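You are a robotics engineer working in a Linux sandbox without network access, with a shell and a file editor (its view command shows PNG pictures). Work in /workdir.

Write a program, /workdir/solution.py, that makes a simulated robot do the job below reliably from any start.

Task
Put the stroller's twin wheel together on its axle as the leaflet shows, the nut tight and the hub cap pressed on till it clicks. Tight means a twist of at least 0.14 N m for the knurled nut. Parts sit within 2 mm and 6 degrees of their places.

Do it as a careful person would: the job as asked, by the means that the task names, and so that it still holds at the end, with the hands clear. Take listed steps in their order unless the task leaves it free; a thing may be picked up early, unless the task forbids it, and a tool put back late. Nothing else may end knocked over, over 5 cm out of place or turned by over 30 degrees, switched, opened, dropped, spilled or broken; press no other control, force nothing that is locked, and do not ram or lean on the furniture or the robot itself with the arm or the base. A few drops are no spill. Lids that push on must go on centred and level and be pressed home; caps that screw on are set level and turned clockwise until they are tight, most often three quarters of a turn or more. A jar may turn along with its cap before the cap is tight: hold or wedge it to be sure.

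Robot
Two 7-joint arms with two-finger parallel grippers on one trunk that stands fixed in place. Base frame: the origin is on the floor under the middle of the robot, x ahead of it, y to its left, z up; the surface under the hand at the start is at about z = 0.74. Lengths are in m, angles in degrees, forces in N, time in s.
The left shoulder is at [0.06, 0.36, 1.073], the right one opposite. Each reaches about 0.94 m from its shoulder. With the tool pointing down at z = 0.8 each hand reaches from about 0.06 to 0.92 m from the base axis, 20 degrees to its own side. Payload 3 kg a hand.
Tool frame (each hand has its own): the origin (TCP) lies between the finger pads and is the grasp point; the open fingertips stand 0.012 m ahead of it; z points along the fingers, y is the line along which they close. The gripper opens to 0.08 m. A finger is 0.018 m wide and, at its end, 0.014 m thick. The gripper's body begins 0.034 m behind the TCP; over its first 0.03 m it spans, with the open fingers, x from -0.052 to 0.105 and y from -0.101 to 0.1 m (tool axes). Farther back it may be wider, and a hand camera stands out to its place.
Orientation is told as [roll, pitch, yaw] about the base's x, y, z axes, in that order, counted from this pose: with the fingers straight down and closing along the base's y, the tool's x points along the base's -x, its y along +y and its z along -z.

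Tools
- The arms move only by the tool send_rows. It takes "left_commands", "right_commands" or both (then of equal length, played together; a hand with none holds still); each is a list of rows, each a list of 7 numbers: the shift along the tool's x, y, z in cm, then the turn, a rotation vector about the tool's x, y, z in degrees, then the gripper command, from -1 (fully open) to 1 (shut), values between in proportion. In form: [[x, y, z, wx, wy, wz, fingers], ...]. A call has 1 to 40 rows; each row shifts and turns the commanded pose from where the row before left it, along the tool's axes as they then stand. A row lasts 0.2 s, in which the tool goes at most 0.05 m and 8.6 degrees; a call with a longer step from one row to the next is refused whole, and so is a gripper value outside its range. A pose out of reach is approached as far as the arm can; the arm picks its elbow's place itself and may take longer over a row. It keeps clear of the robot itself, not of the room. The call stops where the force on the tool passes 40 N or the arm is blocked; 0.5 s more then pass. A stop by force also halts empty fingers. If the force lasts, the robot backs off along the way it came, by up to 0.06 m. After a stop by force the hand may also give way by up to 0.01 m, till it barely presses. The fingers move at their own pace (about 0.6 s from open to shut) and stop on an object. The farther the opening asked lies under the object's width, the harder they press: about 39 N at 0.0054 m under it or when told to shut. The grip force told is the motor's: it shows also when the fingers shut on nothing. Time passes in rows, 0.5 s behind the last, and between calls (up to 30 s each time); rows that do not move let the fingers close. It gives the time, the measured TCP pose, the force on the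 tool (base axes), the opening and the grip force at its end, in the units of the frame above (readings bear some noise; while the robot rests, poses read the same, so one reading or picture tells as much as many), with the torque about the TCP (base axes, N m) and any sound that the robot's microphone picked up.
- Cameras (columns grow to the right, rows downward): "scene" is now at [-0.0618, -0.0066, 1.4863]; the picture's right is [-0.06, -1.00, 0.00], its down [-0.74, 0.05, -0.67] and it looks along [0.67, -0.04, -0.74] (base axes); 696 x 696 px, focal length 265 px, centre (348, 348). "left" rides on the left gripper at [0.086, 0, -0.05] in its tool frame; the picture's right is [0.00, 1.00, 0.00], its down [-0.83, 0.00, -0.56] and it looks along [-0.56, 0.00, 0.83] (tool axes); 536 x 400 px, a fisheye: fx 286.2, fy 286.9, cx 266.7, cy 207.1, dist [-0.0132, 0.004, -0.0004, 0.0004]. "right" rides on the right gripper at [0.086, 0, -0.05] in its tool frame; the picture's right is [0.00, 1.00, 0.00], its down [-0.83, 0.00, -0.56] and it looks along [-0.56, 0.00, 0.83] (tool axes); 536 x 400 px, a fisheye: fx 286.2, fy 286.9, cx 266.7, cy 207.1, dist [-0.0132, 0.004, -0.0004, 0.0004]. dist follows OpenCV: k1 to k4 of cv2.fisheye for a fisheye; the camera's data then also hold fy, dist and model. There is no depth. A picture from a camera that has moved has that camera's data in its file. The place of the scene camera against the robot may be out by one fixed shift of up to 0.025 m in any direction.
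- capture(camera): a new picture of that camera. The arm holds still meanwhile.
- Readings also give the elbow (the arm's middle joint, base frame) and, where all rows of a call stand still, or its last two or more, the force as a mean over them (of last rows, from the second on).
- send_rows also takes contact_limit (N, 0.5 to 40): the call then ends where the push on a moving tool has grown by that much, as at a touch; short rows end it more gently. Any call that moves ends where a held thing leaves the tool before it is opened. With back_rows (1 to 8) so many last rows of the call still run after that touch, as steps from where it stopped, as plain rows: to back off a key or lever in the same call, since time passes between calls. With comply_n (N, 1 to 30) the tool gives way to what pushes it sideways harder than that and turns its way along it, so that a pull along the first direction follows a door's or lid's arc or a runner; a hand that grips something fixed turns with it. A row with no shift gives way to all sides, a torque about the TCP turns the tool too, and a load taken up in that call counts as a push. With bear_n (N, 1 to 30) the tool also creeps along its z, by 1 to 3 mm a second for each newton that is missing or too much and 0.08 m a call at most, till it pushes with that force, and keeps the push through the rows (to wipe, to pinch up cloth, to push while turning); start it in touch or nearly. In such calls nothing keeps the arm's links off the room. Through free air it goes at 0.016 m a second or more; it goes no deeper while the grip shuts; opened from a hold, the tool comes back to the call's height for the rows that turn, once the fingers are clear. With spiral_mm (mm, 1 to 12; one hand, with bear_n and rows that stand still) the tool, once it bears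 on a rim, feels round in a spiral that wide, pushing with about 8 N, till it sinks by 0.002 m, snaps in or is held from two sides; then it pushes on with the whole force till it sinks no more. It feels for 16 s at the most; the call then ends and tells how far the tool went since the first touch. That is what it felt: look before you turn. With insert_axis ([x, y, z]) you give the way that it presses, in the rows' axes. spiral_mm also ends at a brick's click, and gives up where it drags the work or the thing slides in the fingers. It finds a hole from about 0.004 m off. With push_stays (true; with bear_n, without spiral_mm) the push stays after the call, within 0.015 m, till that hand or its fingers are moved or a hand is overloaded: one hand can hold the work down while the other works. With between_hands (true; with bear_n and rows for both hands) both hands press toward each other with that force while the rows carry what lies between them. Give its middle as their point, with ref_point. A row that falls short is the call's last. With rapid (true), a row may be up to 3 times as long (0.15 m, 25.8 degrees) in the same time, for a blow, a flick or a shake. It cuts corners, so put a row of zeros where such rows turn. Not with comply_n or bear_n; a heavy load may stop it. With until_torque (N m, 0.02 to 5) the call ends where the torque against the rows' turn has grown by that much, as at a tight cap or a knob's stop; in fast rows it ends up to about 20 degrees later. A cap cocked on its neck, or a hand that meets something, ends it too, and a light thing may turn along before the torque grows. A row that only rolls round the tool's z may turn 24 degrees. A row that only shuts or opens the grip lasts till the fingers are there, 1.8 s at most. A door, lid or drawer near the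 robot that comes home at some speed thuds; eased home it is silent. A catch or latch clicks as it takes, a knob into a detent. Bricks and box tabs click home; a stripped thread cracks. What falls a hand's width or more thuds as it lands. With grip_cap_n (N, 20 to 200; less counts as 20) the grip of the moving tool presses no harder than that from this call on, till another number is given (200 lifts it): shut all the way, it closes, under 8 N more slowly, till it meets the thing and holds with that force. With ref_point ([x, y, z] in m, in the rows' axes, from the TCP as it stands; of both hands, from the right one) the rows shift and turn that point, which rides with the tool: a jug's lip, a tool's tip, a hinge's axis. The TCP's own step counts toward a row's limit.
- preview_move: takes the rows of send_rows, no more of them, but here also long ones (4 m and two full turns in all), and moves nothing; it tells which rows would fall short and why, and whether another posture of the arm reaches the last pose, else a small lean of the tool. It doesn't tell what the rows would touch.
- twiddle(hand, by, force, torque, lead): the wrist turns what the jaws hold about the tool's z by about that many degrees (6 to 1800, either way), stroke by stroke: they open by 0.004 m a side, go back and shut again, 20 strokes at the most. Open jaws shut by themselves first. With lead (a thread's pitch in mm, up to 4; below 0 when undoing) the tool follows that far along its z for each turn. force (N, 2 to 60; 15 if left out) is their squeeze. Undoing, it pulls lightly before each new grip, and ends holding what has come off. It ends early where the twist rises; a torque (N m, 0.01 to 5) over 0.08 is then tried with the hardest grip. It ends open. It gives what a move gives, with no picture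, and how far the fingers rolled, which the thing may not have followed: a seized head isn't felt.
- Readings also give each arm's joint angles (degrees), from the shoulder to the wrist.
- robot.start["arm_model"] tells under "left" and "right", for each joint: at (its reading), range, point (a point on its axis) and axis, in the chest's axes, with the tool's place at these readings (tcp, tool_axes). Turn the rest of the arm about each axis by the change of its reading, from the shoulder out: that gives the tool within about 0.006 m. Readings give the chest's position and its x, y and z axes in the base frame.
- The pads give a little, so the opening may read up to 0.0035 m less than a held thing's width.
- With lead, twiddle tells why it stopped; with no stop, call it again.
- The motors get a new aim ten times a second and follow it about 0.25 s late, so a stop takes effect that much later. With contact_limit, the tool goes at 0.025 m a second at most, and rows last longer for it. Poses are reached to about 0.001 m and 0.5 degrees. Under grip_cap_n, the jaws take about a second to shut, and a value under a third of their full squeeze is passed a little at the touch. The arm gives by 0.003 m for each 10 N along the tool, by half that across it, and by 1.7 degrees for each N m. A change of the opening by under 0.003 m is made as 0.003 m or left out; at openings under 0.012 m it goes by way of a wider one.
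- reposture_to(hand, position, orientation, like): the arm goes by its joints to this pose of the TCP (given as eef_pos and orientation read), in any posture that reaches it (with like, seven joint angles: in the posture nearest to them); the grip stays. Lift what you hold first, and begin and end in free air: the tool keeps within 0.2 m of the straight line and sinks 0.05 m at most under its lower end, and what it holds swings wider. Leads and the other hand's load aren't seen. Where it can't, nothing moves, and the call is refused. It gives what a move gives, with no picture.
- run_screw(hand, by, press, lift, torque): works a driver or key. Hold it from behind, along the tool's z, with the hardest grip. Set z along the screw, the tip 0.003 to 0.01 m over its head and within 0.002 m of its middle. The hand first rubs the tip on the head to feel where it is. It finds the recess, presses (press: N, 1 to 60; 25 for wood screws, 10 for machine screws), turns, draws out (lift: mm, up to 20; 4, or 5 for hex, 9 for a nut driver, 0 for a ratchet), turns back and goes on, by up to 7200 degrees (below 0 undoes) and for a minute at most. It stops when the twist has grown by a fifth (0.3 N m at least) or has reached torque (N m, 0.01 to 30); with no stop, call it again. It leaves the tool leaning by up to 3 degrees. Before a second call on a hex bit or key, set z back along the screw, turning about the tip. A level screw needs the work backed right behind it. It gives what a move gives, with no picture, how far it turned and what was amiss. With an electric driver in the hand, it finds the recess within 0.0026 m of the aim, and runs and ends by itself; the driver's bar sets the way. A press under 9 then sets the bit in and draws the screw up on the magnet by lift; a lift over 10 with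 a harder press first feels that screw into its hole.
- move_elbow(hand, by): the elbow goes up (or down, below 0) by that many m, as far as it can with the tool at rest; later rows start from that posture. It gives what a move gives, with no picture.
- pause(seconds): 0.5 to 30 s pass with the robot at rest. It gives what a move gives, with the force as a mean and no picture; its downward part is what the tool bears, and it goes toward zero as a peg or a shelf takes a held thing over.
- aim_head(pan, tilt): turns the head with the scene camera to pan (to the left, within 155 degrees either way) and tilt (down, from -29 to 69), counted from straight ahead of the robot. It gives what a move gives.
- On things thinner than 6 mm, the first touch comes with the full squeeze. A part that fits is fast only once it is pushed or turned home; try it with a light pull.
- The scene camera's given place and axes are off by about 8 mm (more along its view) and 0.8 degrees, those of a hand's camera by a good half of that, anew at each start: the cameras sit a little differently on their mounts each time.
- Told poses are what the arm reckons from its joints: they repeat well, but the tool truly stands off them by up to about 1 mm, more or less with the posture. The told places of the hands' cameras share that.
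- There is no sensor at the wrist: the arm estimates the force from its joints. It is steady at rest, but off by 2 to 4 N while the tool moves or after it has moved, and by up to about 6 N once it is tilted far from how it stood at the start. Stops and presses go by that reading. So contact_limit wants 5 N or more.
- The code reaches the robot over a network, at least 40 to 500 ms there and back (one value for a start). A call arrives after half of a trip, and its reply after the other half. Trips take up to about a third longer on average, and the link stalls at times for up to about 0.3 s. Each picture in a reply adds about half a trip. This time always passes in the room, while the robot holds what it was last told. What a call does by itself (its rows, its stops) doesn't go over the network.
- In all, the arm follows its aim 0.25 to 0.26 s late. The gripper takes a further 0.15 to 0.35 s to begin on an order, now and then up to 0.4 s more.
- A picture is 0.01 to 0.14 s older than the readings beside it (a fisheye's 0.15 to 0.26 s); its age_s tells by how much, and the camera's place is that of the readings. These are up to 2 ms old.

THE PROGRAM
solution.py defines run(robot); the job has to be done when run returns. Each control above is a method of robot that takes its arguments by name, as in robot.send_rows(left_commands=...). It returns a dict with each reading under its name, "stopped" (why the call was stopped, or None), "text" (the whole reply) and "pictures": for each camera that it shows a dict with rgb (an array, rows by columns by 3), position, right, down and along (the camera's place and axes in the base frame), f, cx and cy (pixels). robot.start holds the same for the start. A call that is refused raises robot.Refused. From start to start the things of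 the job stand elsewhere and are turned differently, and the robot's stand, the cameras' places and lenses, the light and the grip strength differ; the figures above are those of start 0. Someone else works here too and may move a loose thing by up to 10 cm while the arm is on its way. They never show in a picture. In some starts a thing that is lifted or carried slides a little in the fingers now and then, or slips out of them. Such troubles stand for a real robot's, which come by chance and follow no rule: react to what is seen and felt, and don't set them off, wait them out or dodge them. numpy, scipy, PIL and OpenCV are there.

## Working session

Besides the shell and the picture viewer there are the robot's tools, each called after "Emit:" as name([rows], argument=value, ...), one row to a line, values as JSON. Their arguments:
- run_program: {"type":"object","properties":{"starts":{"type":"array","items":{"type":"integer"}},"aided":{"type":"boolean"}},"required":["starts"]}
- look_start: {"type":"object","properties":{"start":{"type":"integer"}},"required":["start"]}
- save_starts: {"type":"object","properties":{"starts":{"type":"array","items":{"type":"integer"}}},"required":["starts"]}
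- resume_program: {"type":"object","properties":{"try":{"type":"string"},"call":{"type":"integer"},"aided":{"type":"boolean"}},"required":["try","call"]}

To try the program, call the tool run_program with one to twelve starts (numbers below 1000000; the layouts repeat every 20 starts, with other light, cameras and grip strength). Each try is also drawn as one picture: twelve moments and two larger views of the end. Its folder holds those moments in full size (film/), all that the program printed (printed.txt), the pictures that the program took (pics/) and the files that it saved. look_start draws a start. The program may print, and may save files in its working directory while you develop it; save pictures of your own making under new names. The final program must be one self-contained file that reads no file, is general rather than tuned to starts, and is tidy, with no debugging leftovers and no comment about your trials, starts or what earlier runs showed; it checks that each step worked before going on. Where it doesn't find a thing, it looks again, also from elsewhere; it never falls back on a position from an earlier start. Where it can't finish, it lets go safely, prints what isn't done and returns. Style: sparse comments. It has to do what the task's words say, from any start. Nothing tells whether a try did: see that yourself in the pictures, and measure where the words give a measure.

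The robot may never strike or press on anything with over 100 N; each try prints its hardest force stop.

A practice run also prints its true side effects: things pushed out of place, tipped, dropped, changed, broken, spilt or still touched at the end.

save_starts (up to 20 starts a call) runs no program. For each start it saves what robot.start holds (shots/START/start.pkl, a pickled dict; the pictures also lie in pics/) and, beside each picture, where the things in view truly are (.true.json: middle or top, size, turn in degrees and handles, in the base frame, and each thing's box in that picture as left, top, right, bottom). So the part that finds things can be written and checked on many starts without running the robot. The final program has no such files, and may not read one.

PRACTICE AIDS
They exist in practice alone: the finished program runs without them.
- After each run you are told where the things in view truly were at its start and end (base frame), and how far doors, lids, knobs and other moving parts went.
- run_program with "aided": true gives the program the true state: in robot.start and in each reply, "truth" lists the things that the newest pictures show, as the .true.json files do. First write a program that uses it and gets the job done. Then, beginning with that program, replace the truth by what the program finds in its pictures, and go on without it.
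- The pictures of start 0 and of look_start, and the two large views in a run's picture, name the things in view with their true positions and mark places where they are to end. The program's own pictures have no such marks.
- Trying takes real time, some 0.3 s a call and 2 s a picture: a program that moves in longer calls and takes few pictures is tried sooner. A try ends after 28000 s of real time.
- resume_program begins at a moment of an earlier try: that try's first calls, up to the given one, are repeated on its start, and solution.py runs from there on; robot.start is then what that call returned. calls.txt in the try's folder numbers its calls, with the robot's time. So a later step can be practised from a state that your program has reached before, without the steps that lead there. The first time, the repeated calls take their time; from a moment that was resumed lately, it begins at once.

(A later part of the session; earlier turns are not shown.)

```bash
cd /workdir; cat src/60_job.py
```

```text
# ---------------------------------------------------------------- the job

SURVEYS = [([(0.46, 0.26), (0.68, 0.28), (0.66, 0.06)], 0.98),
           ([(0.48, 0.12), (0.62, 0.33), (0.72, 0.14)], 0.97),
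           ([(0.44, 0.2), (0.56, 0.08), (0.74, 0.3), (0.72, 0.08)], 0.95)]
CLOSE_SURVEY = [(0.42, 0.05), (0.46, 0.27), (0.6, 0.35), (0.78, 0.32), (0.76, 0.08), (0.6, 0.1)]
SEATED = 3.5 * MM
PITCH = 1.25 * MM
TIGHT = 0.2
TROUBLES = (Setback, ValueError, IndexError, cv2.error)


def note(*words):
    pass


def joined(views_by_arm):
    return [view for views in views_by_arm.values() for view in views]


class Job:
    def __init__(self, robot):
        readings = dict(robot.start)
        self.arms = [Arm(robot, hand, readings) for hand in ("right", "left")]
        self.bench = None
        self.axle_seen_by = None

    @property
    def axle(self):
        return self.bench.axle

    @property
    def tip(self):
        return self.axle.top

    def arms_near(self, place):
        return sorted(self.arms, key=lambda arm: apart(place, arm.shoulder))

    def attempt(self, step, *args):
        """Runs a step and tells whether it worked. If not, the hands are left empty and clear."""
        try:
            step(*args)
            return True
        except TROUBLES as trouble:
            note("SETBACK", trouble)
            self.recover()
            return False

    def recover(self):
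        self.axle_seen_by = None
        for arm in self.arms:
            arm.aim = arm.pose
            with suppress(Setback):
                if arm.thing and not self.on_axle(arm.carried):
                    arm.rise(TRAVEL, 0.01)
                    self.lay_down(arm)
            with suppress(Setback):
                if arm.thing and not self.on_axle(arm.carried):
                    arm.lower(arm.aim.shifted((TABLE - arm.carried.foot) * UP))
            with suppress(Setback):
                if arm.opening == 0:
                    arm.let_go()
                arm.rise(TRAVEL, 0.01)

    # ---- getting about

    def follow(self, arm, goal):
        """Goes to the goal through free air, by a way nearer to the robot if reach or obstacles call for it."""
        heights = self.bench and self.bench.heights(10 * MM)

        def trouble(route):
            poses = [pose for a, b in zip([arm.aim, *route], route) for pose in arm.path(a, b, 0.02)]
            excess = [arm.stretch(pose) - WRIST_REACH for pose in poses]
            excess += [self.bench.lift_needed(heights, pose.place(BODY)) for pose in poses if self.bench]
            return np.clip(excess, 0, None).sum()

        routes = [[pose.shifted([x - pose.p[0], 0, 0]) for pose in (arm.aim, goal) if pose.p[0] > x] + [goal]
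                  for x in (1.0, 0.76, 0.68, 0.6, 0.52, 0.44)]
        for waypoint in min(routes, key=trouble):
            for leg in arm.path(arm.aim, waypoint, 0.3, 60):
                arm.straighten()
                stopped = arm.move(leg, 0.03 if arm.thing else 0.04)
                if stopped:
                    raise Setback(f"the {arm.hand} hand was stopped on its way ({stopped})")
        arm.straighten()

    def park(self, arm):
        if apart(arm.aim.p, arm.home.p) > 0.01:
            arm.rise(TRAVEL)
            self.follow(arm, arm.home)

    def travel(self, arm, goal):
        """Goes to the goal, or to a safe height over it, with the other arm out of the way."""
        self.park(self.arms[self.arms[0] is arm])
        safe = max(TRAVEL, *(0.885 - (BODY @ pose.R.T)[:, 2].min() for pose in (arm.aim, goal)))
        arm.rise(safe)
        self.follow(arm, goal.shifted(max(0, safe - goal.p[2]) * UP))

    def view_from(self, arm, place, yaw):
        """A view from a place, or from as near to it as the hand can get."""
        pose = tool_pose(place, yaw)
        heights = self.bench and self.bench.heights(15 * MM)
        for _ in range(80):
            blocked = self.bench and self.bench.lift_needed(heights, pose.place(BODY)) > 0
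            if arm.stretch(pose) < WRIST_REACH - 0.01 and pose.p[1] * SIDE[arm.hand] > -ACROSS and not blocked:
                break
            pose = pose.shifted(0.005 * unit((arm.shoulder * [1, 0.8, 1] - pose.p) * [1, 1, 0]))
        self.travel(arm, pose)
        return arm.look()

    def views_of(self, place, turned=0, arm=None):
        """Two views of a place from above, from a little apart."""
        arm = arm or self.arms_near(place)[0]
        arm.opening = OPEN
        yaw = arm.middle_yaw(place) + (45 - turned) * SIDE[arm.hand]
        R = tool_pose(place, yaw).R
        offsets = ([-45 * MM, 40 * MM, 0], [-25 * MM, -40 * MM, 0])
        return [self.view_from(arm, np.r_[place[:2], TRAVEL] + R @ offset, yaw) for offset in offsets]

    # ---- getting to know the bench

    def survey(self, spots, height, yaw=0):
        """Each hand's views of the table, from spots on its own side."""
        views = {}
        for arm in self.arms:
            arm.opening, side = OPEN, SIDE[arm.hand]
            views[arm] = [self.view_from(arm, [x, y * side, height], yaw * side) for x, y in spots]
            arm.cast = colour_cast(views[arm]) if arm.cast is None else arm.cast
            for view in views[arm]:
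                view.cast = arm.cast
        return views

    def calibrate(self, arm):
        """Learns how the camera sits on the hand from views all round the axle wheel."""
        centre, side, views = self.axle.pose.p, SIDE[arm.hand], []
        for twist, height, aside in ((100, 0.92, 0), (45, 0.96, 0.09), (45, 0.96, -0.09), (10, 0.92, 0),
                                     (-35, 0.99, 0), (-80, 0.92, 0)):
            yaw = arm.middle_yaw(centre) + twist * side
            place = np.r_[centre[:2], height] + aside * yaw_turn(yaw)[:, 1]
            views.append(self.view_from(arm, place, yaw))
        fix, pose, share = calibrate(views, self.axle.pose, arm.mount_fix, self.axle.foot)
        level = BOARD if pose.tilt < 1.5 and self.bench.level_for(WHEEL, pose.p) == BOARD else TABLE
        fix, pose, share = calibrate(views, pose, fix, level)
        note("calibrate", arm.hand, np.round(fix[:3] / MM, 1), np.round(np.degrees(fix[3:]), 2), "share %.2f" % share, Thing(AXLE, pose))
        if share < 0.7:
            raise Setback(f"the {arm.hand} camera's views of the axle wheel do not agree")
        arm.mount_fix, self.axle_seen_by = fix, arm
        self.axle.pose = pose if pose.tilt > 1.5 else Pose(pose.p)

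    def take_stock(self, spots, height):
        """Maps the bench, calibrates the hands' cameras on the axle wheel and lists the parts."""
        views = self.survey(spots, height)
        self.bench = Bench(joined(views))
        self.bench.find_axle(joined(views))
        for arm in self.arms[::-1]:
            self.calibrate(arm)
            for view in views[arm]:
                view.remount(arm.mount_fix)
        self.bench = Bench(joined(views), self.axle)
        self.bench.find_parts(joined(views))
        note("stock", *self.bench.things)

    def inspect(self, thing):
        """Measures a thing from close by, following it if it was moved. Tells whether it is there."""
        place, others = thing.pose.p, self.bench.without(thing)
        for turned in (0, 60):
            for _ in range(2):
                views = self.views_of(place, turned)
                found = [locate(s, views, self.bench.lowest_near(s.pose.p, thing.kind.sweep + 15 * MM))
                         for s in others.candidates(thing.kind, views, place)[:3]]
                note("inspect", *found)
                best = max((t for t in found if t.score > SURE and not others.taken(t.middle)), default=None,
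                           key=lambda t: t.score - apart(t.pose.p, place))
                if best is None:
                    break
                if apart(best.pose.p, place) < 0.03:
                    thing.pose = pedal_turn(best) if best.kind is BRACKET else best.pose
                    thing.lost = False
                    thing.inverted = self.mouth_on_top(best) if best.kind is CAP and best.lying else best.inverted
                    return True
                place = best.pose.p
        return False

    def mouth_on_top(self, cap):
        """Looks at both ends of a cap on its side. Tells whether the open one is where its pose has the top."""
        arm, (x, y, _) = self.arms_near(cap.middle)[0], cap.pose.axis
        yaw = arm.middle_yaw(cap.middle)
        yaw += (np.degrees(np.arctan2(-x, y)) - yaw + 90) % 180 - 90
        above = np.r_[cap.middle[:2], TRAVEL] + 0.04 * yaw_turn(yaw)[:, 0]
        top, bottom = (openness(cap, end, self.view_from(arm, above + 0.11 * end.axis * [1, 1, 0], yaw))
                       for end in (cap.pose, cap.other_end))
        return top > bottom

    def look_everywhere(self, last_place):
        """Yields views of the table, then of where each wheel stood, then of the table from another side."""
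        views = joined(self.survey(CLOSE_SURVEY, 0.97))
        self.bench.map_bare(views)
        yield views
        wheels = [t for t in self.bench.things if t.kind.radius == WHEEL.radius and not t.lost]
        for wheel in sorted(wheels, key=lambda t: apart(t.pose.p, last_place)):
            place = wheel.pose.p
            if any(self.attempt(self.shake_out, wheel) for _ in range(2)):
                yield self.views_of(place) + self.views_of(place, 90)
        yield joined(self.survey(CLOSE_SURVEY, 0.94, -60))

    def find(self, thing):
        """Measures a thing where it is believed to be, or else searches for it."""
        if self.inspect(thing):
            return
        thing.lose(thing.pose.p)
        tried = []
        for views in self.look_everywhere(thing.pose.p):
            for sighting in self.bench.without(thing).candidates(thing.kind, views)[:4]:
                note("sighting", sighting)
                if sighting.score > 0.3 and all(apart(sighting.pose.p, place) > 0.015 for place in tried):
                    tried.append(sighting.pose.p)
                    thing.lose(sighting.pose.p)
                    if self.inspect(thing):
                        return
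        thing.lose(self.tip)
        raise Setback(f"the {thing.kind.name} is not to be found")

    def track_axle(self, arm, views):
        """Measures where the axle stands from the rim of its upper wheel. Tells whether it is still near."""
        guess, fits = self.axle.pose, []
        for kind in (AXLE, TWIN) if self.bench.next_kind is WHEEL else (self.axle.kind,):
            spread = leeway(3, 3, 0.2, 0.02, 0.02, 1) if kind is AXLE else leeway(3, 3, 1, 1, 1, 1)
            for start in (guess, *best_guesses(kind.edges, views[0], [guess], lattice((10, 10, 0), 1), 1)):
                pose, share = fit(kind.edges, views, start, spread)
                fits.append((share, pose.place(kind.bands_at * UP)))
        share, centre = max(fits, key=lambda f: f[0])
        note("axle", arm.hand, "moved", np.round((centre - guess.p)[:2] / MM, 2), "share %.2f" % share, np.round([f[0] for f in fits], 2))
        self.axle_seen_by = arm if share > 0.25 else None
        if self.axle_seen_by:
            self.axle.pose = Pose(np.r_[centre[:2], guess.p[2]])
        return bool(self.axle_seen_by)

    def sight_axle(self, arm):
        """Makes sure of the axle's place as this arm reckons it, following the wheel if it was moved."""
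        if self.axle_seen_by is arm:
            return
        if self.axle.lost or not self.track_axle(arm, self.views_of(self.tip, arm=arm)):
            self.find(self.axle)
            self.stand_axle()

    # ---- taking and laying down

    def close_on(self, thing, grip):
        """Goes down round a thing, with a last look on the way, and grips it."""
        kind, arm = thing.kind, grip.arm
        top = max(place[2] for place, _ in thing.discs())
        lowest = grip.tool.place(finger_points(kind.width, grip.opening))[:, 2].min()
        poised = grip.tool.shifted((top + 8 * MM - lowest) * UP)
        arm.opening = OPEN if kind.width < 30 * MM else grip.opening
        self.travel(arm, poised)
        if arm.lower(poised, 5 * MM, 10):
            raise Setback(f"something is in the way over the {kind.name}")
        level = thing.pose.tilt < 1 and not self.on_axle(thing)
        spread = leeway(3, 3, 0.05, 0.05, 0.05, 0.05) if level else leeway(1.5, 1.5, 1, 3, 3, 3)
        pose, share = fit(thing.edges, [arm.look()], thing.pose, spread, reaches=(5, 3, 2, 1.5, 1.2))
        shift = (Thing(kind, pose).top - thing.top) * [1, 1, 0]
        note("pregrasp", np.round(shift / MM, 2), "share %.2f" % share)
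        if share < 0.25 or np.linalg.norm(shift) > 4 * MM:
            raise Setback(f"the {kind.name} is not where it was")
        thing.pose, arm.opening = pose, grip.opening
        arm.move(poised.shifted(shift), rest=2)
        arm.settle()
        if arm.lower(grip.tool.shifted(shift - 4 * MM * grip.grounded * UP), 1.2 * MM):
            note("touch %.1f" % ((arm.pose.p[2] - grip.tool.p[2]) / MM))
            if arm.pose.p[2] > grip.tool.p[2] + 2.5 * MM:
                tips = [[0, side * (grip.opening / 2 + 7 * MM), FINGERTIP] for side in (1, -1)]
                self.bench.bumps = list(arm.pose.place(np.array(tips)))
                raise Setback(f"the fingers met something at the {kind.name}")
            arm.rise(arm.aim.p[2] + 0.5 * MM)
        arm.rise(grip.tool.p[2] - 1.5 * MM)
        arm.rest()
        self.bench.bumps = []
        arm.clasp(thing)

    def check_neighbours(self, thing):
        """Follows up the parts that may have been moved next to a thing, where the fingers met something."""
        for other in self.bench.things:
            place = other.pose.p
            if other not in (thing, self.axle) and apart(place, thing.pose.p) < 0.14 + other.kind.sweep:
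                if self.inspect(other) and apart(place, other.pose.p) > 0.015:
                    self.bench.bumps = []

    def tip_over(self, bracket):
        """Draws a bracket that lies on its side over on to its face, if there is room for that."""
        plan = plan_tipping(self.bench, self.arms_near(bracket.middle), bracket)
        note("TIP", plan and (plan[0].hand, np.round(plan[0].angles(plan[1][0]))), bracket)
        if plan:
            arm, poses = plan
            arm.opening = OPEN
            self.travel(arm, poses[0])
            if arm.lower(poses[0]):
                raise Setback(f"the fingers met something at the {bracket.kind.name}")
            arm.settle()
            for pose in poses[1:]:
                arm.move(pose, 2 * MM)
            arm.withdraw()
            self.find(bracket)

    def pick_up(self, thing, make_room=True):
        """Finds a thing and lifts it with the hand that suits best. Returns the grip."""
        if self.bench.bumps:
            self.check_neighbours(thing)
        self.find(thing)
        if thing.kind is BRACKET and thing.lying:
            self.tip_over(thing)
        grip = plan_grip(self.bench, self.arms_near(thing.pose.p), thing)
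        if not grip and make_room:
            self.make_room(thing)
            return self.pick_up(thing, make_room=False)
        if not grip:
            raise Setback(f"there is no room to grip the {thing.kind.name}")
        note("grip", grip.arm.hand, np.round(grip.arm.angles(grip.tool)), "open %.3f firm %d gr %d cost %.1f" % (grip.opening, grip.firm, grip.grounded, grip.cost), thing)
        if thing is self.axle:
            self.axle_seen_by = None
        self.close_on(thing, grip)
        grip.arm.rise(grip.arm.aim.p[2] + 0.02, 5 * MM)
        note("took", grip.arm.width, grip.arm.carried)
        return grip

    def lay_down(self, arm, least=0.0):
        """Stands the held thing on a free spot, at least so far from where it was."""
        bench, thing = self.bench, arm.thing
        goal = plan_set_down(bench, arm, bench.free_spots(thing, arm.hand, least))
        self.travel(arm, goal)
        if not arm.lower(goal.shifted(10 * MM * UP), 5 * MM):
            arm.lower(goal.shifted(-3 * MM * UP), 0.8 * MM, 6)
        note("laid", (arm.pose.p - goal.p) / MM, np.round(arm.angles(goal)), arm.carried)
        arm.let_go()
        top = np.r_[thing.middle[:2], bench.floor[bench.grid.index(thing.middle)] + thing.kind.height]
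        thing.pose = Pose(top, upright(thing.pose.R, UP))

    def move_aside(self, thing, least=0.0, make_room=True):
        self.lay_down(self.pick_up(thing, make_room).arm, least)

    def make_room(self, thing):
        """Moves the neighbour that is in the way of gripping a thing."""
        def gap(other):
            return apart(other.pose.p, thing.pose.p) - other.kind.sweep

        near = sorted((t for t in self.bench.things if t is not thing and not t.lost and gap(t) < 0.12), key=gap)
        culprits = [t for t in near if plan_grip(self.bench.without(t), self.arms, thing)]
        note("ROOM", *culprits)
        for other in (culprits or near)[:2]:
            if self.attempt(self.move_aside, other, 0.08, False):
                return

    def shake_out(self, wheel):
        """Lifts a wheel, tips out what may lie in it and stands it elsewhere."""
        arm = self.pick_up(wheel, False).arm
        arm.rise(arm.aim.p[2] + 0.045, 0.01)
        level, centre = arm.aim, arm.carried.middle
        heights = self.bench.without(wheel).heights(10 * MM)
        for roll in (40, -40):
            poses = [Pose(centre + R @ (level.p - centre), R @ level.R)
                     for R in (turn(np.radians(k * roll) * level.R[:, 0]) for k in (0.5, 1, 0.5, 0))]
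            if all(arm.reaches(p) and self.bench.lift_needed(heights, p.place(BODY)) < 0 for p in poses):
                note("tilt", roll)
                for pose in poses:
                    arm.move(pose, 0.02, rest=1)
        self.lay_down(arm, 0.17)

    def stand_axle(self):
        """Makes the axle wheel lie level where both hands reach it."""
        axle, bench = self.axle, self.bench
        for least in (0, 0, 0.08, 0.12, 0):
            on_edge = 0 < bench.inset(bench.on_board)[bench.grid.index(axle.pose.p)] < 35 * MM
            if axle.pose.tilt < 1 and not on_edge and shared_room(self.tip) > 0:
                return
            self.attempt(self.move_aside, axle, least)
            self.find(axle)
        raise Setback("the axle wheel could not be laid level")

    def clear_round_axle(self):
        """Moves away the small parts that the hand could no longer get at under the bracket and the upper wheel."""
        for thing in self.bench.things:
            if thing.kind in (WASHER, BEARING, NUT, CAP) and apart(thing.pose.p, self.tip) < 0.165:
                self.attempt(self.move_aside, thing)

    def fetch(self, thing):
        """Takes a part in a grip that is fit for the axle, laying it better first if need be. Returns the arm."""
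        for least in (0, 0.03, 0, 0.06, 0.09):
            self.sight_axle(self.arms_near(thing.pose.p)[0])
            grip = self.pick_up(thing)
            if grip.firm:
                return grip.arm
            self.lay_down(grip.arm, least)
        raise Setback(f"the {thing.kind.name} could not be gripped squarely")

    # ---- on the axle

    def on_axle(self, part):
        return not part.kind.handle and apart(part.middle, self.tip) < 3.5 * MM and part.foot < self.tip[2] + 1 * MM

    def sunk(self, arm):
        """How far the held part's foot is below the tip of the axle."""
        return self.tip[2] - arm.carried.pose.p[2] + arm.thing.kind.height

    def sink(self, arm, depth, step, force=6):
        return arm.lower(arm.aim.shifted((self.sunk(arm) - depth) * UP), step, force)

    def measure_hold(self, arm, views):
        """Measures how the part lies in the hand. Tells whether it was plain to see."""
        hold, share = fit_in_hand(arm.thing.kind, arm.hold, views)
        note("in hand", np.round(hold.step_from(arm.hold) * [1e3, 1e3, 1e3, 57.3, 57.3, 57.3], 1), "share %.2f" % share, Held(arm, arm.thing.kind, hold))
        if share > 0.25:
            arm.hold = hold
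        return share > 0.25

    def line_up(self, arm):
        """Brings the held part upright over the axle, its foot just above the tip."""
        kind = arm.thing.kind
        yaw = plan_threading(self.bench, arm, self.tip + kind.height * UP)

        def above(gap):
            return over(self.tip + (kind.height + gap) * UP, yaw, arm.hold)

        beside = above(0.03)
        self.travel(arm, beside.shifted(-55 * MM * unit(beside.R[:, 0] * [1, 1, 0])))
        views = [arm.look()]
        arm.move(above(0.03), 0.02)
        arm.move(above(14 * MM), 0.01)
        views.append(arm.look())
        if not self.track_axle(arm, views):
            raise Setback("the axle wheel is not where it was")
        if not self.measure_hold(arm, views):
            raise Setback(f"the {kind.name} lies badly in the fingers")
        arm.move(above(3 * MM), 5 * MM, rest=1)
        arm.settle()

    def enter(self, arm):
        """Sets the held part's hole on the tip of the axle, and sees that it is really on."""
        kind = arm.thing.kind
        for _ in range(3):
            self.line_up(arm)
            met = self.sink(arm, 7 * MM, 0.8 * MM)
            note("enter", met, "%.1f" % (self.sunk(arm) / MM), arm.read("wrist_force"))
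            caught = met and self.sunk(arm) < 4 * MM
            if caught and kind is not NUT:
                arm.feel_round(3)
                note("SPIRAL", "%.1f" % (self.sunk(arm) / MM), arm.readings["stopped"])
            views = [arm.look()]
            if caught:
                self.track_axle(arm, views)
            plain, off = self.measure_hold(arm, views), apart(arm.carried.middle, self.tip)
            note("entered? off %.1f sunk %.1f tilt %.1f" % (off / MM, self.sunk(arm) / MM, arm.carried.pose.tilt))
            if kind is NUT and plain and off < 1.8 * MM and arm.carried.pose.tilt < 4:
                return
            if kind is not NUT and plain and off < 3.5 * MM and self.sunk(arm) > 3 * MM:
                return
            note("NOT ENTERED")
            arm.rise(arm.aim.p[2] + max(0, self.sunk(arm)) + 0.015, 3 * MM)
        raise Setback(f"the {kind.name} did not go on the axle")

    def slide_down(self, arm, seat):
        """Takes the held part down the axle as far as the hand can go, and lets it slide home."""
        kind, tool, sunk = arm.thing.kind, arm.pose, self.sunk(arm)
        below = self.axle.pose.p[2] + max([0] + [top for k, top in self.bench.stack if k.radius > kind.width / 2])
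        palm = (30 * MM - 6 * MM * np.hypot(*tool.axis[:2]) + tool.local(self.tip)[2]) / abs(tool.axis[2])
        fingers = tool.place(finger_points(kind.width, kind.width))[:, 2].min() - below - 1.5 * MM
        home = self.axle.kind.handle - seat + kind.height - 1 * MM
        depth = min(sunk + palm, sunk + fingers, home)
        if depth > sunk + 0.5 * MM:
            met = self.sink(arm, depth, 1.5 * MM)
            note("sink", met, "%.1f" % ((depth - self.sunk(arm)) / MM), arm.read("wrist_force"))
            if met and kind in (BRACKET, WHEEL) and self.sunk(arm) < depth - 3 * MM:
                arm.feel_round(2)
                note("SPIRAL", "%.1f" % ((depth - self.sunk(arm)) / MM), arm.readings["stopped"])
        self.axle.pose = Pose(np.r_[arm.carried.middle[:2], self.axle.pose.p[2]])
        arm.let_go()

    def wind(self, arm, span, step, **options):
        """Turns the held nut clockwise by so many degrees, bearing on it so that the wheel does not turn along."""
        steps = np.outer([0] * 4 + [-step] * int(span // step), np.r_[0, 0, 0, np.radians(arm.hold.axis)])
        push = float(np.clip(0.45 * arm.read("grasp_force"), 10, 14))
        arm.bear(steps, push, ref_point=arm.hold.p.tolist(), **options)
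        note("  wind %.0f left %.0f z %.4f" % (span, arm.twist(arm.pose) + TWIST, arm.pose.p[2]), arm.read("moment"), arm.read("wrist_force"), arm.width, bool(arm.readings['stopped']))

    def stroke(self, arm, beyond):
        """Turns the nut till it resists, and some degrees on. Returns the twist that falls away as the jaws open."""
        self.wind(arm, min(arm.twist(arm.pose) + TWIST - 14 - beyond, 288), 8, until_torque=0.25)
        width = arm.width
        self.wind(arm, beyond, 2)
        if arm.width < width - 0.3 * MM:
            # Sliding off the nut's corners, the jaws can draw it back.
            self.wind(arm, 14, 2)
        loaded = arm.read("moment")[2]
        arm.unclasp()
        note("  twist %.2f" % (loaded - arm.read("moment")[2]), "spring %.1f" % (arm.angles(arm.aim)[0] - arm.angles(arm.pose)[0]))
        return loaded - arm.read("moment")[2]

    def screw_down(self, arm, seat):
        """Runs the held nut down till it is tight. Joint friction can feign a twist, so it must last over strokes."""
        nut, top, borne = arm.thing, arm.carried.pose.p[2], 0.0
        for _ in range(28):
            start = arm.twist(arm.pose)
            twist = self.stroke(arm, 16 if borne else 6)
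            borne = borne + twist if twist > TIGHT / 2 else 0.0
            if twist > TIGHT and borne > 4 * TIGHT:
                arm.withdraw()
                return
            top = max(top - PITCH * (start - arm.twist(arm.pose)) / 360, self.axle.pose.p[2] + seat)
            # Jaws that slip round a tight nut walk off its middle.
            centre = self.tip if self.track_axle(arm, [arm.look()]) else nut.middle
            note("  centre", np.round((centre - nut.middle)[:2] / MM, 1), Thing(NUT, Pose(np.r_[centre[:2], top])))
            nut.pose = Pose(np.r_[centre[:2], top])
            grip = nut.pose.p + (FINGERTIP - NUT.depth) * UP
            arm.rise(grip[2])
            arm.move(tool_pose(grip, arm.middle_yaw(grip) + TWIST - 10))
            arm.lift_elbow()
            arm.rest()
            arm.settle()
            arm.clasp(nut)
        raise Setback("the nut does not get tight")

    def press_home(self, arm, seat):
        """Presses the held cap down over the nut till it clicks."""
        arm.heard = ""
        for force in (8, 14, 22, 30):
            self.sink(arm, self.axle.kind.handle - seat + CAP.height + 10 * MM, 0.8 * MM, force)
            note("cap", force, "%.1f" % (self.sunk(arm) / MM), arm.read("wrist_force"), arm.heard)
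            if "snap" in arm.heard or "click" in arm.heard:
                arm.let_go()
                return
        raise Setback("the cap did not click")

    def drive_home(self, arm, seat):
        {NUT: self.screw_down, CAP: self.press_home}.get(arm.thing.kind, self.slide_down)(arm, seat)

    def put_on(self, part, seat):
        arm = self.fetch(part)
        self.enter(arm)
        self.drive_home(arm, seat)

    def coax(self, part, seat):
        """Helps on a part that is on the axle but not home: by hand, or out of the hand's reach by shaking."""
        grip = plan_grip(self.bench, self.arms_near(self.tip), part)
        note("COAX", bool(grip))
        if grip and grip.firm:
            self.close_on(part, grip)
            self.drive_home(grip.arm, seat)
        else:
            self.shake_out(self.axle)
            part.lose(self.tip)

    def rise_on_axle(self, part, seat):
        """Looks for a part on the axle from several sides. Returns how far it is above its seat, or None."""
        arm = self.axle_seen_by or self.arms_near(self.tip)[0]
        twist = np.clip(arm.twist(arm.aim), -140, 140)
        arm.opening = OPEN
        for turns in ((0, 70), (140, 105), (35, 175)):
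            self.sight_axle(arm)
            yaws = arm.middle_yaw(self.tip) + twist - np.copysign(turns, twist)
            views = [self.view_from(arm, np.r_[self.tip[:2], TRAVEL], yaw) for yaw in yaws]
            if not self.track_axle(arm, views):
                continue
            rise = height_on_axle(part.kind, self.axle.pose.shifted(seat * UP), self.tip, views)
            note("on axle", rise and round(rise / MM, 1), Thing(part.kind, self.axle.pose.shifted((seat + (rise or 0)) * UP)))
            if rise is not None:
                part.pose, part.lost = Pose(self.axle.pose.p + (seat + rise) * UP, upright(part.pose.R, UP)), False
                return rise
        part.lose(self.tip)
        return None

    def mount(self, kind, seat):
        """Puts the next part on the axle, and does not leave off till it is seen in its place."""
        part = min((t for t in self.bench.things if t.kind is kind), key=lambda t: apart(t.pose.p, self.tip) - t.lost)
        rise = None
        for _ in range(7):
            driven = self.attempt(self.put_on if rise is None else self.coax, part, seat)
            rise = self.rise_on_axle(part, seat) if apart(part.pose.p, self.tip) < 0.03 else None
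            if rise is not None and rise < SEATED and (driven or kind not in (NUT, CAP)):
                self.bench.add_to_axle(part, seat)
                return
        raise Setback(f"the {kind.name} could not be put in its place")

    def work(self):
        for arm in self.arms:
            arm.move(tool_pose([min(arm.aim.p[0], 0.46), arm.aim.p[1], 0.98]))
        if not any(self.attempt(self.take_stock, *survey) for survey in SURVEYS):
            raise Setback("the wheel with the axle was not found")
        self.stand_axle()
        for kind, seat in STEPS:
            note("==", kind.name)
            if kind is BRACKET:
                self.clear_round_axle()
            self.mount(kind, seat)


def run(robot):
    job = Job(robot)
    try:
        job.work()
        print("The twin wheel is assembled, with the nut tight and the cap clicked on.")
    except TROUBLES as trouble:
        job.recover()
        left = STEPS[len(job.bench.stack) if job.bench else 0:]
        print(f"Not finished: {trouble}. Still to go on: {', '.join(kind.name for kind, _ in left)}.")
    with suppress(Setback):
        for arm in job.arms:
            job.park(arm)
```

View /workdir/runs/047_start803/film.png

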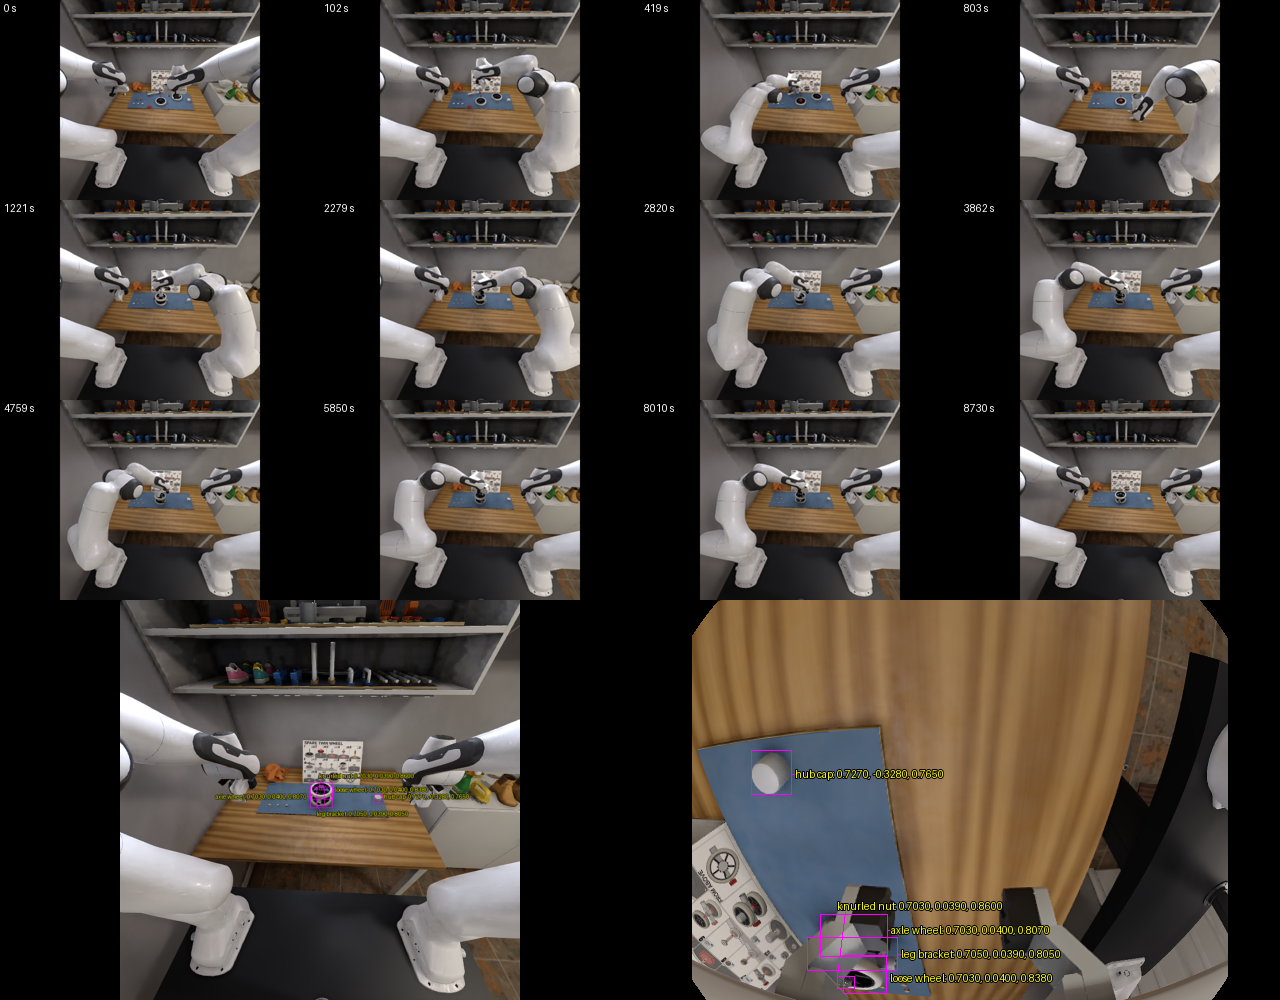

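View /workdir/runs/047_start805/film.png

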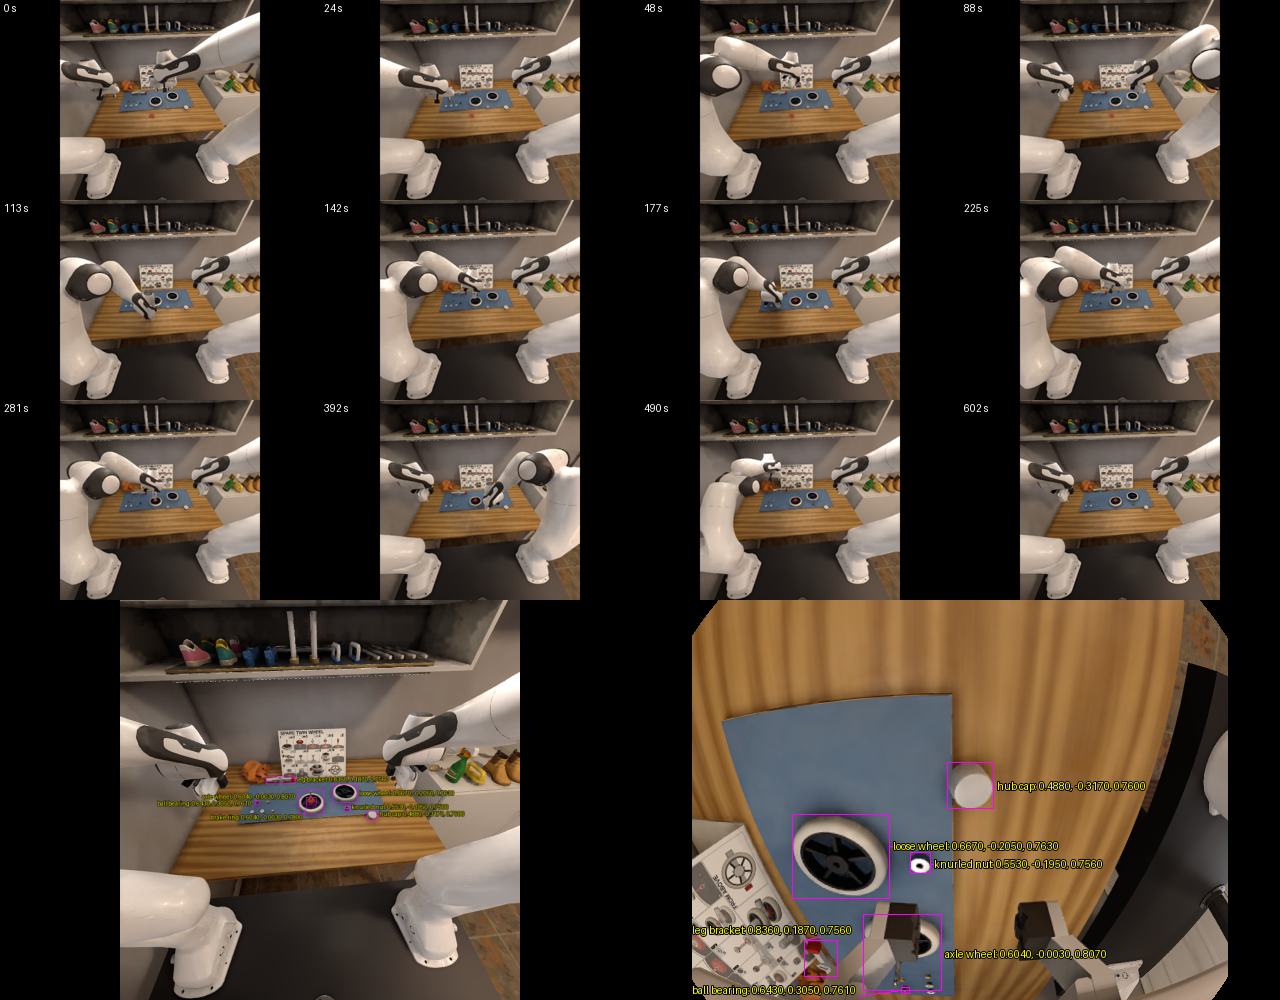

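```bash
cd /workdir; cat src/50_plan.py; cat src/40_arm.py
```

```text
# ---------------------------------------------------------------- planning grips

LEANS = [*range(-24, 25, 4), 30, 36, 42]


@dataclass
class Grip:
    """A way to take a thing. A firm grip is fit for the axle; a grounded one has the fingertips on the table."""
    arm: Arm
    tool: Pose
    opening: float
    firm: bool
    grounded: bool
    cost: float


def upright(R, axis):
    """The turn of the tool, from R, that stands a held part's axis (in tool axes) upright."""
    return turn(swing(R @ axis, UP)) @ R


def approaches(thing, cramped):
    """Poses of the tool round a thing, each with its lean, its roll and how far the jaws are askew of the thing."""
    kind, axis = thing.kind, thing.pose.axis
    leans = LEANS + [-30] * (thing.tumbled and kind is CAP) + [-42, -36, -30, -18, -14] * cramped
    rolls = (0, 8, -8, 14, -14, 20, -20) if cramped and kind is BRACKET else (0,)
    heading = axis if thing.pose.tilt > 1 else thing.pose.R[:, 0]
    for yaw in np.arange(0, 360, 10) + np.degrees(np.arctan2(heading[1], heading[0])):
        level = tool_pose(thing.top, yaw).R
        skew = abs(level[:, 1] @ axis)
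        endwise = thing.lying and cramped and skew > 0.96
        if skew > (0.4 if thing.lying else 0.1) and not endwise:
            continue
        contacts = [thing.top - kind.depth / 2 * axis]
        square = np.degrees(np.arctan2(-level[:, 0] @ axis, axis[2]))
        if thing.lying:
            contacts, square = [thing.middle + k * MM * level[:, 0] for k in (5, 0, -4)[:1 + 2 * cramped]], 0.0
        for contact, lean, roll in product(contacts, leans, rolls):
            R = tool_pose(contact, yaw, square + lean, roll).R
            yield Pose(contact - (FINGERTIP - kind.depth / 2) * R[:, 2], R), lean, roll, skew


def plan_grip(bench, arms, thing, cramped=False):
    """The best way to take a thing from above without touching anything else, or None."""
    kind = thing.kind
    extra = [(top, 10 * MM) for top in bench.bumps] + (thing.discs()[1:] if kind is BRACKET else [])
    tight, roomy = (bench.without(thing).heights(margin * MM, extra) for margin in (1.5, 5))
    around = (bench.without(thing) if kind.handle else bench).heights((3 if cramped else 8) * MM)
    most_lift = kind.depth / 2 + (-2.5 if thing.lying else 2 if kind is BRACKET else 1) * MM
    grips = []
    for tool, lean, roll, skew in approaches(thing, cramped):
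        able, width = [arm for arm in arms if arm.reaches(tool)], thing.width(tool)
        for play in (18 * MM, (10 + 15 * skew) * MM) if able else ():
            fingers = tool.place(finger_points(width + 4 * MM, width + play))
            lift = max(0, bench.lift_needed(tight, fingers) + 0.8 * MM,
                       bench.lift_needed(around, tool.place(BODY)) + 3 * MM)
            if lift > most_lift:
                continue
            if kind in (NUT, CAP, BRACKET):
                firm = abs(lean) <= (4 if kind is BRACKET else 0) and lift < 2.5 * MM and skew < 0.04
            else:
                firm = abs(lean) <= 16
            firm = firm and not (roll or thing.tumbled)
            grounded = lift - bench.lift_needed(bench.floor, fingers) < 1 * MM
            cost = 0.25 * tilt_left(thing.upward(tool)) if thing.tumbled and skew < 0.9 else 0.1 * abs(lean)
            cost += 10 * (not firm) + (1 if kind is CAP else 3) * (lean < -24)
            cost += 0.2 * abs(roll) + 20 * skew + 0.5 * lift / MM + 0.5 * (play < 18 * MM)
            cost += 1.5 * (bench.lift_needed(roomy, fingers) > lift)
            for arm in able:
                strain = (arm.twist(tool) / 120) ** 2 + 40 * max(0, arm.stretch(tool) - 0.69) + arm.strain(tool)
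                strain += 2 * arms.index(arm)
                grips.append(Grip(arm, tool.shifted(lift * UP), width + play, firm, grounded, cost + strain))
    if not grips and not cramped:
        return plan_grip(bench, arms, thing, cramped=True)
    return min(grips, key=lambda g: g.cost, default=None)


def plan_set_down(bench, arm, spots):
    """The tool's pose for standing the held thing on one of the spots, as upright as the hand allows."""
    kind, hold = arm.thing.kind, arm.hold
    tight, around = (bench.without(arm.thing).heights(margin * MM) for margin in (4, 8))
    fingers = finger_points(arm.span, arm.span + 12 * MM)
    yaw_now, pitch_now, _ = arm.angles(arm.aim)
    endwise = arm.span != kind.width
    pitch_upright = pitch_now * (kind is BRACKET) if endwise else np.clip(pitch_for(hold.axis), -60, 60)
    steady = max(30, np.degrees(np.arctan2(kind.radius, kind.height / 2)) - 12)
    pitches = np.linspace(pitch_upright, pitch_now, int(abs(pitch_upright - pitch_now) / 2.5) + 2)
    options = []
    for (rank, spot), yaw in product(enumerate(spots), yaw_now + np.arange(-180, 180, 15)):
        for pitch in pitches:
            tool = tool_pose([0, 0, 0], yaw, pitch)
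            held = Thing(kind, tool @ hold)
            tool = tool.shifted(spot - np.r_[held.middle[:2], held.foot])
            topples = steady < held.pose.tilt < 80 or 114 < held.pose.tilt < 165
            if topples or bench.lift_needed(around, tool.place(BODY)) > -2 * MM or not arm.reaches(tool):
                continue
            drop = max(0, bench.lift_needed(tight, tool.place(fingers)))
            if drop < 5 * MM:
                effort = abs(arm.angles(tool)[0] - yaw_now) / 120 + 10 * arm.strain(tool)
                cost = rank + 3 * max(0, held.pose.tilt - 16) + 15 * max(0, drop / MM - 1) + effort
                options.append((cost, tool.shifted(drop * UP)))
            if drop < 1 * MM:
                break
    if not options:
        raise Setback(f"there is no room to set the {kind.name} down")
    return min(options, key=lambda o: o[0])[1]


def plan_tipping(bench, arms, bracket):
    """An arm and its poses for drawing a bracket over from its side on to its face with one fingertip, or None."""
    tight, around, landing = (bench.without(bracket).heights(margin * MM) for margin in (3, 8, 20))
    outline = np.array([np.r_[top[:2], bracket.foot + 12 * MM] for top, _ in bracket.discs()])
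    options = []
    for arm, side, quarter in product(arms, (1, -1), (90, -90)):
        way = side * unit(bracket.pose.axis * [1, 1, 0])
        pivot = np.r_[bracket.middle[:2], bracket.foot] + BRACKET.height / 2 * way
        tips = [pivot + 36 * MM * (np.sin(a) * way + np.cos(a) * UP) for a in np.radians(range(-11, 50, 10))]
        yaw = np.degrees(np.arctan2(way[1], way[0])) + quarter
        poses = [tool_pose(tip - OPEN / 2 * way + FINGERTIP * UP, yaw) for tip in [tips[0] + 8 * MM * UP, *tips]]
        swept = [(landing, outline + 20 * MM * way)] + [(around, pose.place(BODY)) for pose in poses]
        swept += [(tight, pose.place(finger_points(OPEN, OPEN))) for pose in poses]
        if all(map(arm.reaches, poses)) and all(bench.lift_needed(*space) < 0 for space in swept):
            options.append((way[0] + (arm.twist(poses[0]) / 120) ** 2 + arm.strain(poses[0]), arm, poses))
    return min(options, key=lambda o: o[0])[1:] if options else None


def over(place, yaw, hold):
    """The tool's pose that holds a part upright with the middle of its top at a place."""
    R = upright(tool_pose(place, yaw).R, hold.axis)
    return Pose(place - R @ hold.p, R)


def plan_threading(bench, arm, place):
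    """The yaw for bringing the held part down the axle: within reach, clear of things, with a plain backdrop."""
    kind, around = arm.thing.kind, bench.without(bench.axle).heights(10 * MM)
    options = []
    for yaw in arm.middle_yaw(place) + np.arange(-TWIST + 10, TWIST - 9, 5):
        tool = over(place, yaw, arm.hold)
        if arm.reaches(tool) and bench.lift_needed(around, tool.place(BODY)) < 0:
            cost = (arm.twist(tool) / 120) ** 2 + 2 * max(0, -tool.R[0, 0]) + 20 * max(0, arm.stretch(tool) - 0.66)
            cost += arm.strain(tool) - 3 * (kind is BRACKET) * (tool @ arm.hold).R[1, 0]
            options.append((-yaw if kind is NUT else cost, yaw))
    if not options:
        raise Setback(f"the {arm.hand} hand cannot bring the {kind.name} over the axle")
    return min(options)[1]
# ---------------------------------------------------------------- the arms

OPEN = 0.08
TRAVEL = 0.92
WRIST_REACH = 0.708
ACROSS = 0.18
TWIST = 150
TOUCH = 7


def tool_pose(p, yaw=0.0, pitch=0.0, roll=0.0):
    R = Rotation.from_euler("xyz", [roll, pitch, yaw], degrees=True).as_matrix()
    return Pose(np.array(p, float), R @ TOOL_DOWN)


def box_points(x, y, z):
    return np.stack(np.meshgrid(x, y, z), -1).reshape(-1, 3) * MM


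def finger_points(inner, opening):
    """The space that the fingers take between two openings."""
    near, far = inner / 2 / MM, opening / 2 / MM
    tips = box_points([-9, -4.5, 0, 4.5, 9], np.linspace(near, far + 14, 8), [12])
    shanks = np.r_[box_points([-9, 0, 9], [far + 18], [-2]), box_points([-10, 0, 10], [far + 22, far + 30], [-16])]
    return np.r_[tips, shanks, tips * [1, -1, 1], shanks * [1, -1, 1]]


def body_points():
    palm = box_points(np.linspace(-56, 105, 12), np.linspace(-101, 101, 15), [-34])
    flanks = np.r_[box_points([-56, 112], np.linspace(-101, 101, 15), [-64, -95]),
                   box_points(np.linspace(-56, 105, 12), [-101, 101], [-64, -95])]
    phi = np.radians(np.arange(0, 360, 10))
    wrist = [np.c_[r * np.cos(phi), r * np.sin(phi), np.full(36, z)] * MM
             for r, z in ((60, -120), (60, -140), (110, -160), (130, -180), (140, -210), (140, -250))]
    return np.concatenate([palm, flanks, *wrist])


BODY = body_points()


class Arm:
    def __init__(self, robot, hand, readings):
        self.robot, self.hand, self.readings = robot, hand, readings
        self.shoulder = SHOULDER[hand]
        self.aim = self.pose
        self.opening = OPEN
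        self.mount_fix, self.cast = np.zeros(6), None
        self.thing, self.hold, self.span = None, None, 0.0
        self.heard = ""
        self.home = tool_pose([0.5, 0.38 * SIDE[hand], 0.98], -90 * SIDE[hand])

    def read(self, name):
        return self.readings[f"{self.hand}_{name}"]

    @property
    def pose(self):
        roll, pitch, yaw = self.read("orientation")
        return tool_pose(self.read("eef_pos"), yaw, pitch, roll)

    @property
    def width(self):
        return self.read("grip_width")

    @property
    def carried(self):
        """The held thing, where it is now."""
        return Thing(self.thing.kind, self.pose @ self.hold)

    def middle_yaw(self, p):
        """The yaw at which the wrist is in the middle of its range."""
        return np.degrees(np.arctan2(p[1] - self.shoulder[1], p[0] - self.shoulder[0])) - 45 * SIDE[self.hand]

    def angles(self, pose):
        roll, pitch, yaw = Rotation.from_matrix(pose.R @ TOOL_DOWN).as_euler("xyz", degrees=True)
        middle = self.middle_yaw(pose.p - 0.2 * pose.axis)
        return np.array([middle + (yaw - middle + 180) % 360 - 180, pitch, roll])

    def stretch(self, pose):
        """The distance from the shoulder to the wrist that a pose calls for."""
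        to_wrist = pose.p - 0.207 * pose.axis - self.shoulder
        along = to_wrist @ pose.axis
        return np.hypot(along, np.sqrt(to_wrist @ to_wrist - along ** 2) - 0.088)

    def twist(self, pose):
        return self.angles(pose)[0] - self.middle_yaw(pose.p - 0.2 * pose.axis)

    def strain(self, pose):
        """How awkward a low pose is. A wrist far out to the side, or in line with the forearm, swings the elbow out."""
        wrist = (pose.p - 0.2 * pose.axis - self.shoulder) * [1, 1, 0]
        bend = 115 * (np.linalg.norm(wrist) - 0.345) - np.degrees(np.arcsin(pose.axis @ unit(wrist)))
        return 0.3 * max(0, 15 - bend) + 20 * max(0, wrist[1] * SIDE[self.hand] + 0.04)

    def reaches(self, pose):
        return (self.stretch(pose) <= WRIST_REACH and abs(self.twist(pose)) <= TWIST + 1
                and pose.p[1] * SIDE[self.hand] > -ACROSS)

    def path(self, start, goal, step=0.04, turn_step=8.0):
        a, b = self.angles(start), self.angles(goal)
        n = max(1, int(np.ceil(max(np.linalg.norm(goal.p - start.p) / step, np.linalg.norm(b - a) * 1.05 / turn_step))))
        return [tool_pose(start.p + (goal.p - start.p) * k / n, *(a + (b - a) * k / n)) for k in range(1, n + 1)]

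    def call(self, control, **arguments):
        """Runs one of the robot's controls. Returns why it stopped early, if it did."""
        try:
            reply = control(**arguments)
        except self.robot.Refused as refusal:
            self.aim = self.pose
            raise Refusal(f"the robot refused a move ({refusal})") from refusal
        self.readings.update(reply)
        self.heard += reply.get("heard") or ""
        if reply["stopped"]:
            self.aim = self.pose
        if self.thing and not self.holds():
            thing, self.thing = self.thing, None
            thing.lose((self.pose @ self.hold).p)
            raise Setback(f"the {thing.kind.name} slipped out of the fingers")
        return reply["stopped"]

    def send(self, steps, **options):
        """Plays steps, each a shift and a turn in the tool's axes."""
        fingers = float(np.clip(1 - 2 * self.opening / OPEN, -1, 1))
        rows = [[*map(float, 100 * s[:3]), *map(float, np.degrees(s[3:])), fingers] for s in np.array(steps)]
        for first in range(0, len(rows), 40):
            stopped = self.call(self.robot.send_rows, **{f"{self.hand}_commands": rows[first:first + 40]}, **options)
            if "out of reach" in self.readings["text"]:
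                self.aim = self.pose
                raise Setback(f"the {self.hand} hand could not reach its aim")
            if stopped:
                return stopped
        return None

    def lift_elbow(self):
        self.call(self.robot.move_elbow, hand=self.hand, by=0.1)

    def straighten(self):
        """In free air, brings an elbow that has drifted sideways back over the line to the wrist."""
        joints = np.array(self.read("joint angles"))
        if abs(joints[2]) > 15:
            wrist = self.aim.p - 0.2 * self.aim.axis - self.shoulder
            upright = np.array([-SIDE[self.hand] * np.degrees(np.arctan2(wrist[1], wrist[0])), 0])
            joints[[0, 2]] = upright + 0.3 * (upright - joints[[0, 2]])
            with suppress(Refusal):
                self.call(self.robot.reposture_to, hand=self.hand, position=self.aim.p.tolist(),
                          orientation=self.angles(self.aim)[::-1].tolist(), like=joints.tolist())
            note("   posture", np.round(self.read("joint angles")), np.round((self.pose.p - self.aim.p) / MM, 1))

    def move(self, goal, step=0.04, rest=0, **options):
        poses = [self.aim, *self.path(self.aim, goal, step)]
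        steps = [(a.inverse() @ b).step_from(Pose(np.zeros(3))) for a, b in zip(poses, poses[1:])]
        self.aim = goal
        return self.send(steps + [np.zeros(6)] * rest, **options)

    def rest(self, rows=1, **options):
        return self.send(np.zeros((rows, 6)), **options)

    def settle(self):
        """In free air, trims the commands until the tool stands at its aim."""
        for gain in (0.8, 0.5, 0.4, 0.3, 0.3):
            error = (self.pose.inverse() @ self.aim).step_from(Pose(np.zeros(3)))
            off, askew = np.linalg.norm(error[:3] * [1, 1, 0.4]), np.degrees(np.linalg.norm(error[3:]))
            if off > 0.012 or askew > 5:
                self.aim = self.pose
                raise Setback(f"the {self.hand} hand fell short of its aim")
            if off < 0.35 * MM and askew < 0.7:
                return
            self.send([gain * error * np.repeat([1, askew > 0.4], 3), np.zeros(6)])

    def rise(self, z, step=0.02):
        if z > self.aim.p[2]:
            self.move(self.aim.shifted((z - self.aim.p[2]) * UP), step)

    def lower(self, goal, step=4 * MM, force=TOUCH):
        """Goes to the goal, feeling its way. Tells whether it met something."""
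        return bool(self.move(goal, step, contact_limit=force))

    def bear(self, steps, force, **options):
        self.send(steps, bear_n=force, **options)
        self.aim = self.pose

    def feel_round(self, width):
        """Bears down and feels for a hole in a spiral of that many mm."""
        self.bear(np.zeros((2, 6)), 7, spiral_mm=width, insert_axis=(-UP @ self.aim.R).tolist())

    def jaws(self, opening):
        self.opening = min(opening, OPEN)
        self.rest(2)

    def holds(self):
        return abs(self.width - self.span) < 4 * MM

    def clasp(self, thing):
        """Shuts the jaws on a thing that stands between them. They centre it and square it up."""
        kind, opening = thing.kind, self.opening
        hold, self.span = self.pose.inverse() @ thing.pose, thing.width(self.pose)
        self.jaws(0)
        if not self.holds():
            width = self.width
            self.jaws(opening)
            raise Setback(f"the fingers closed to {width / MM:.0f} mm on the {kind.name}")
        middle = Thing(kind, hold).middle * [1, 0, 1]
        R = hold.R if thing.upward(self.pose) @ hold.axis > 0 else hold.R * [1, -1, -1]
        axis = unit(R[:, 2] * ([1, 0, 1] if self.span == kind.width else [0, 1, 0]))
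        self.thing, self.hold = thing, Pose(middle + kind.height / 2 * axis, turn(swing(R[:, 2], axis)) @ R)

    def unclasp(self):
        if self.thing:
            self.thing.pose, self.thing.inverted = self.carried.pose, False
            self.thing = None
        self.jaws(self.span + 11 * MM)

    def withdraw(self):
        self.rest(2)
        self.rise(min(self.aim.p[2] + 0.03, TRAVEL), 6 * MM)
        self.rise(TRAVEL)

    def let_go(self):
        """Opens and draws back. The cap can cling to a pad, so the fingers first slide down its wall."""
        wipe = self.thing and self.thing.kind is CAP and angle(self.aim.axis, -UP) < 25
        self.unclasp()
        if wipe:
            self.lower(self.aim.shifted(-7 * MM * UP), 0.8 * MM, 8)
        self.withdraw()

    def look(self):
        self.rest(2)
        picture = self.robot.capture(camera=self.hand)["pictures"][self.hand]
        return View(picture, self.pose, self.width, self.mount_fix, self.cast)
```

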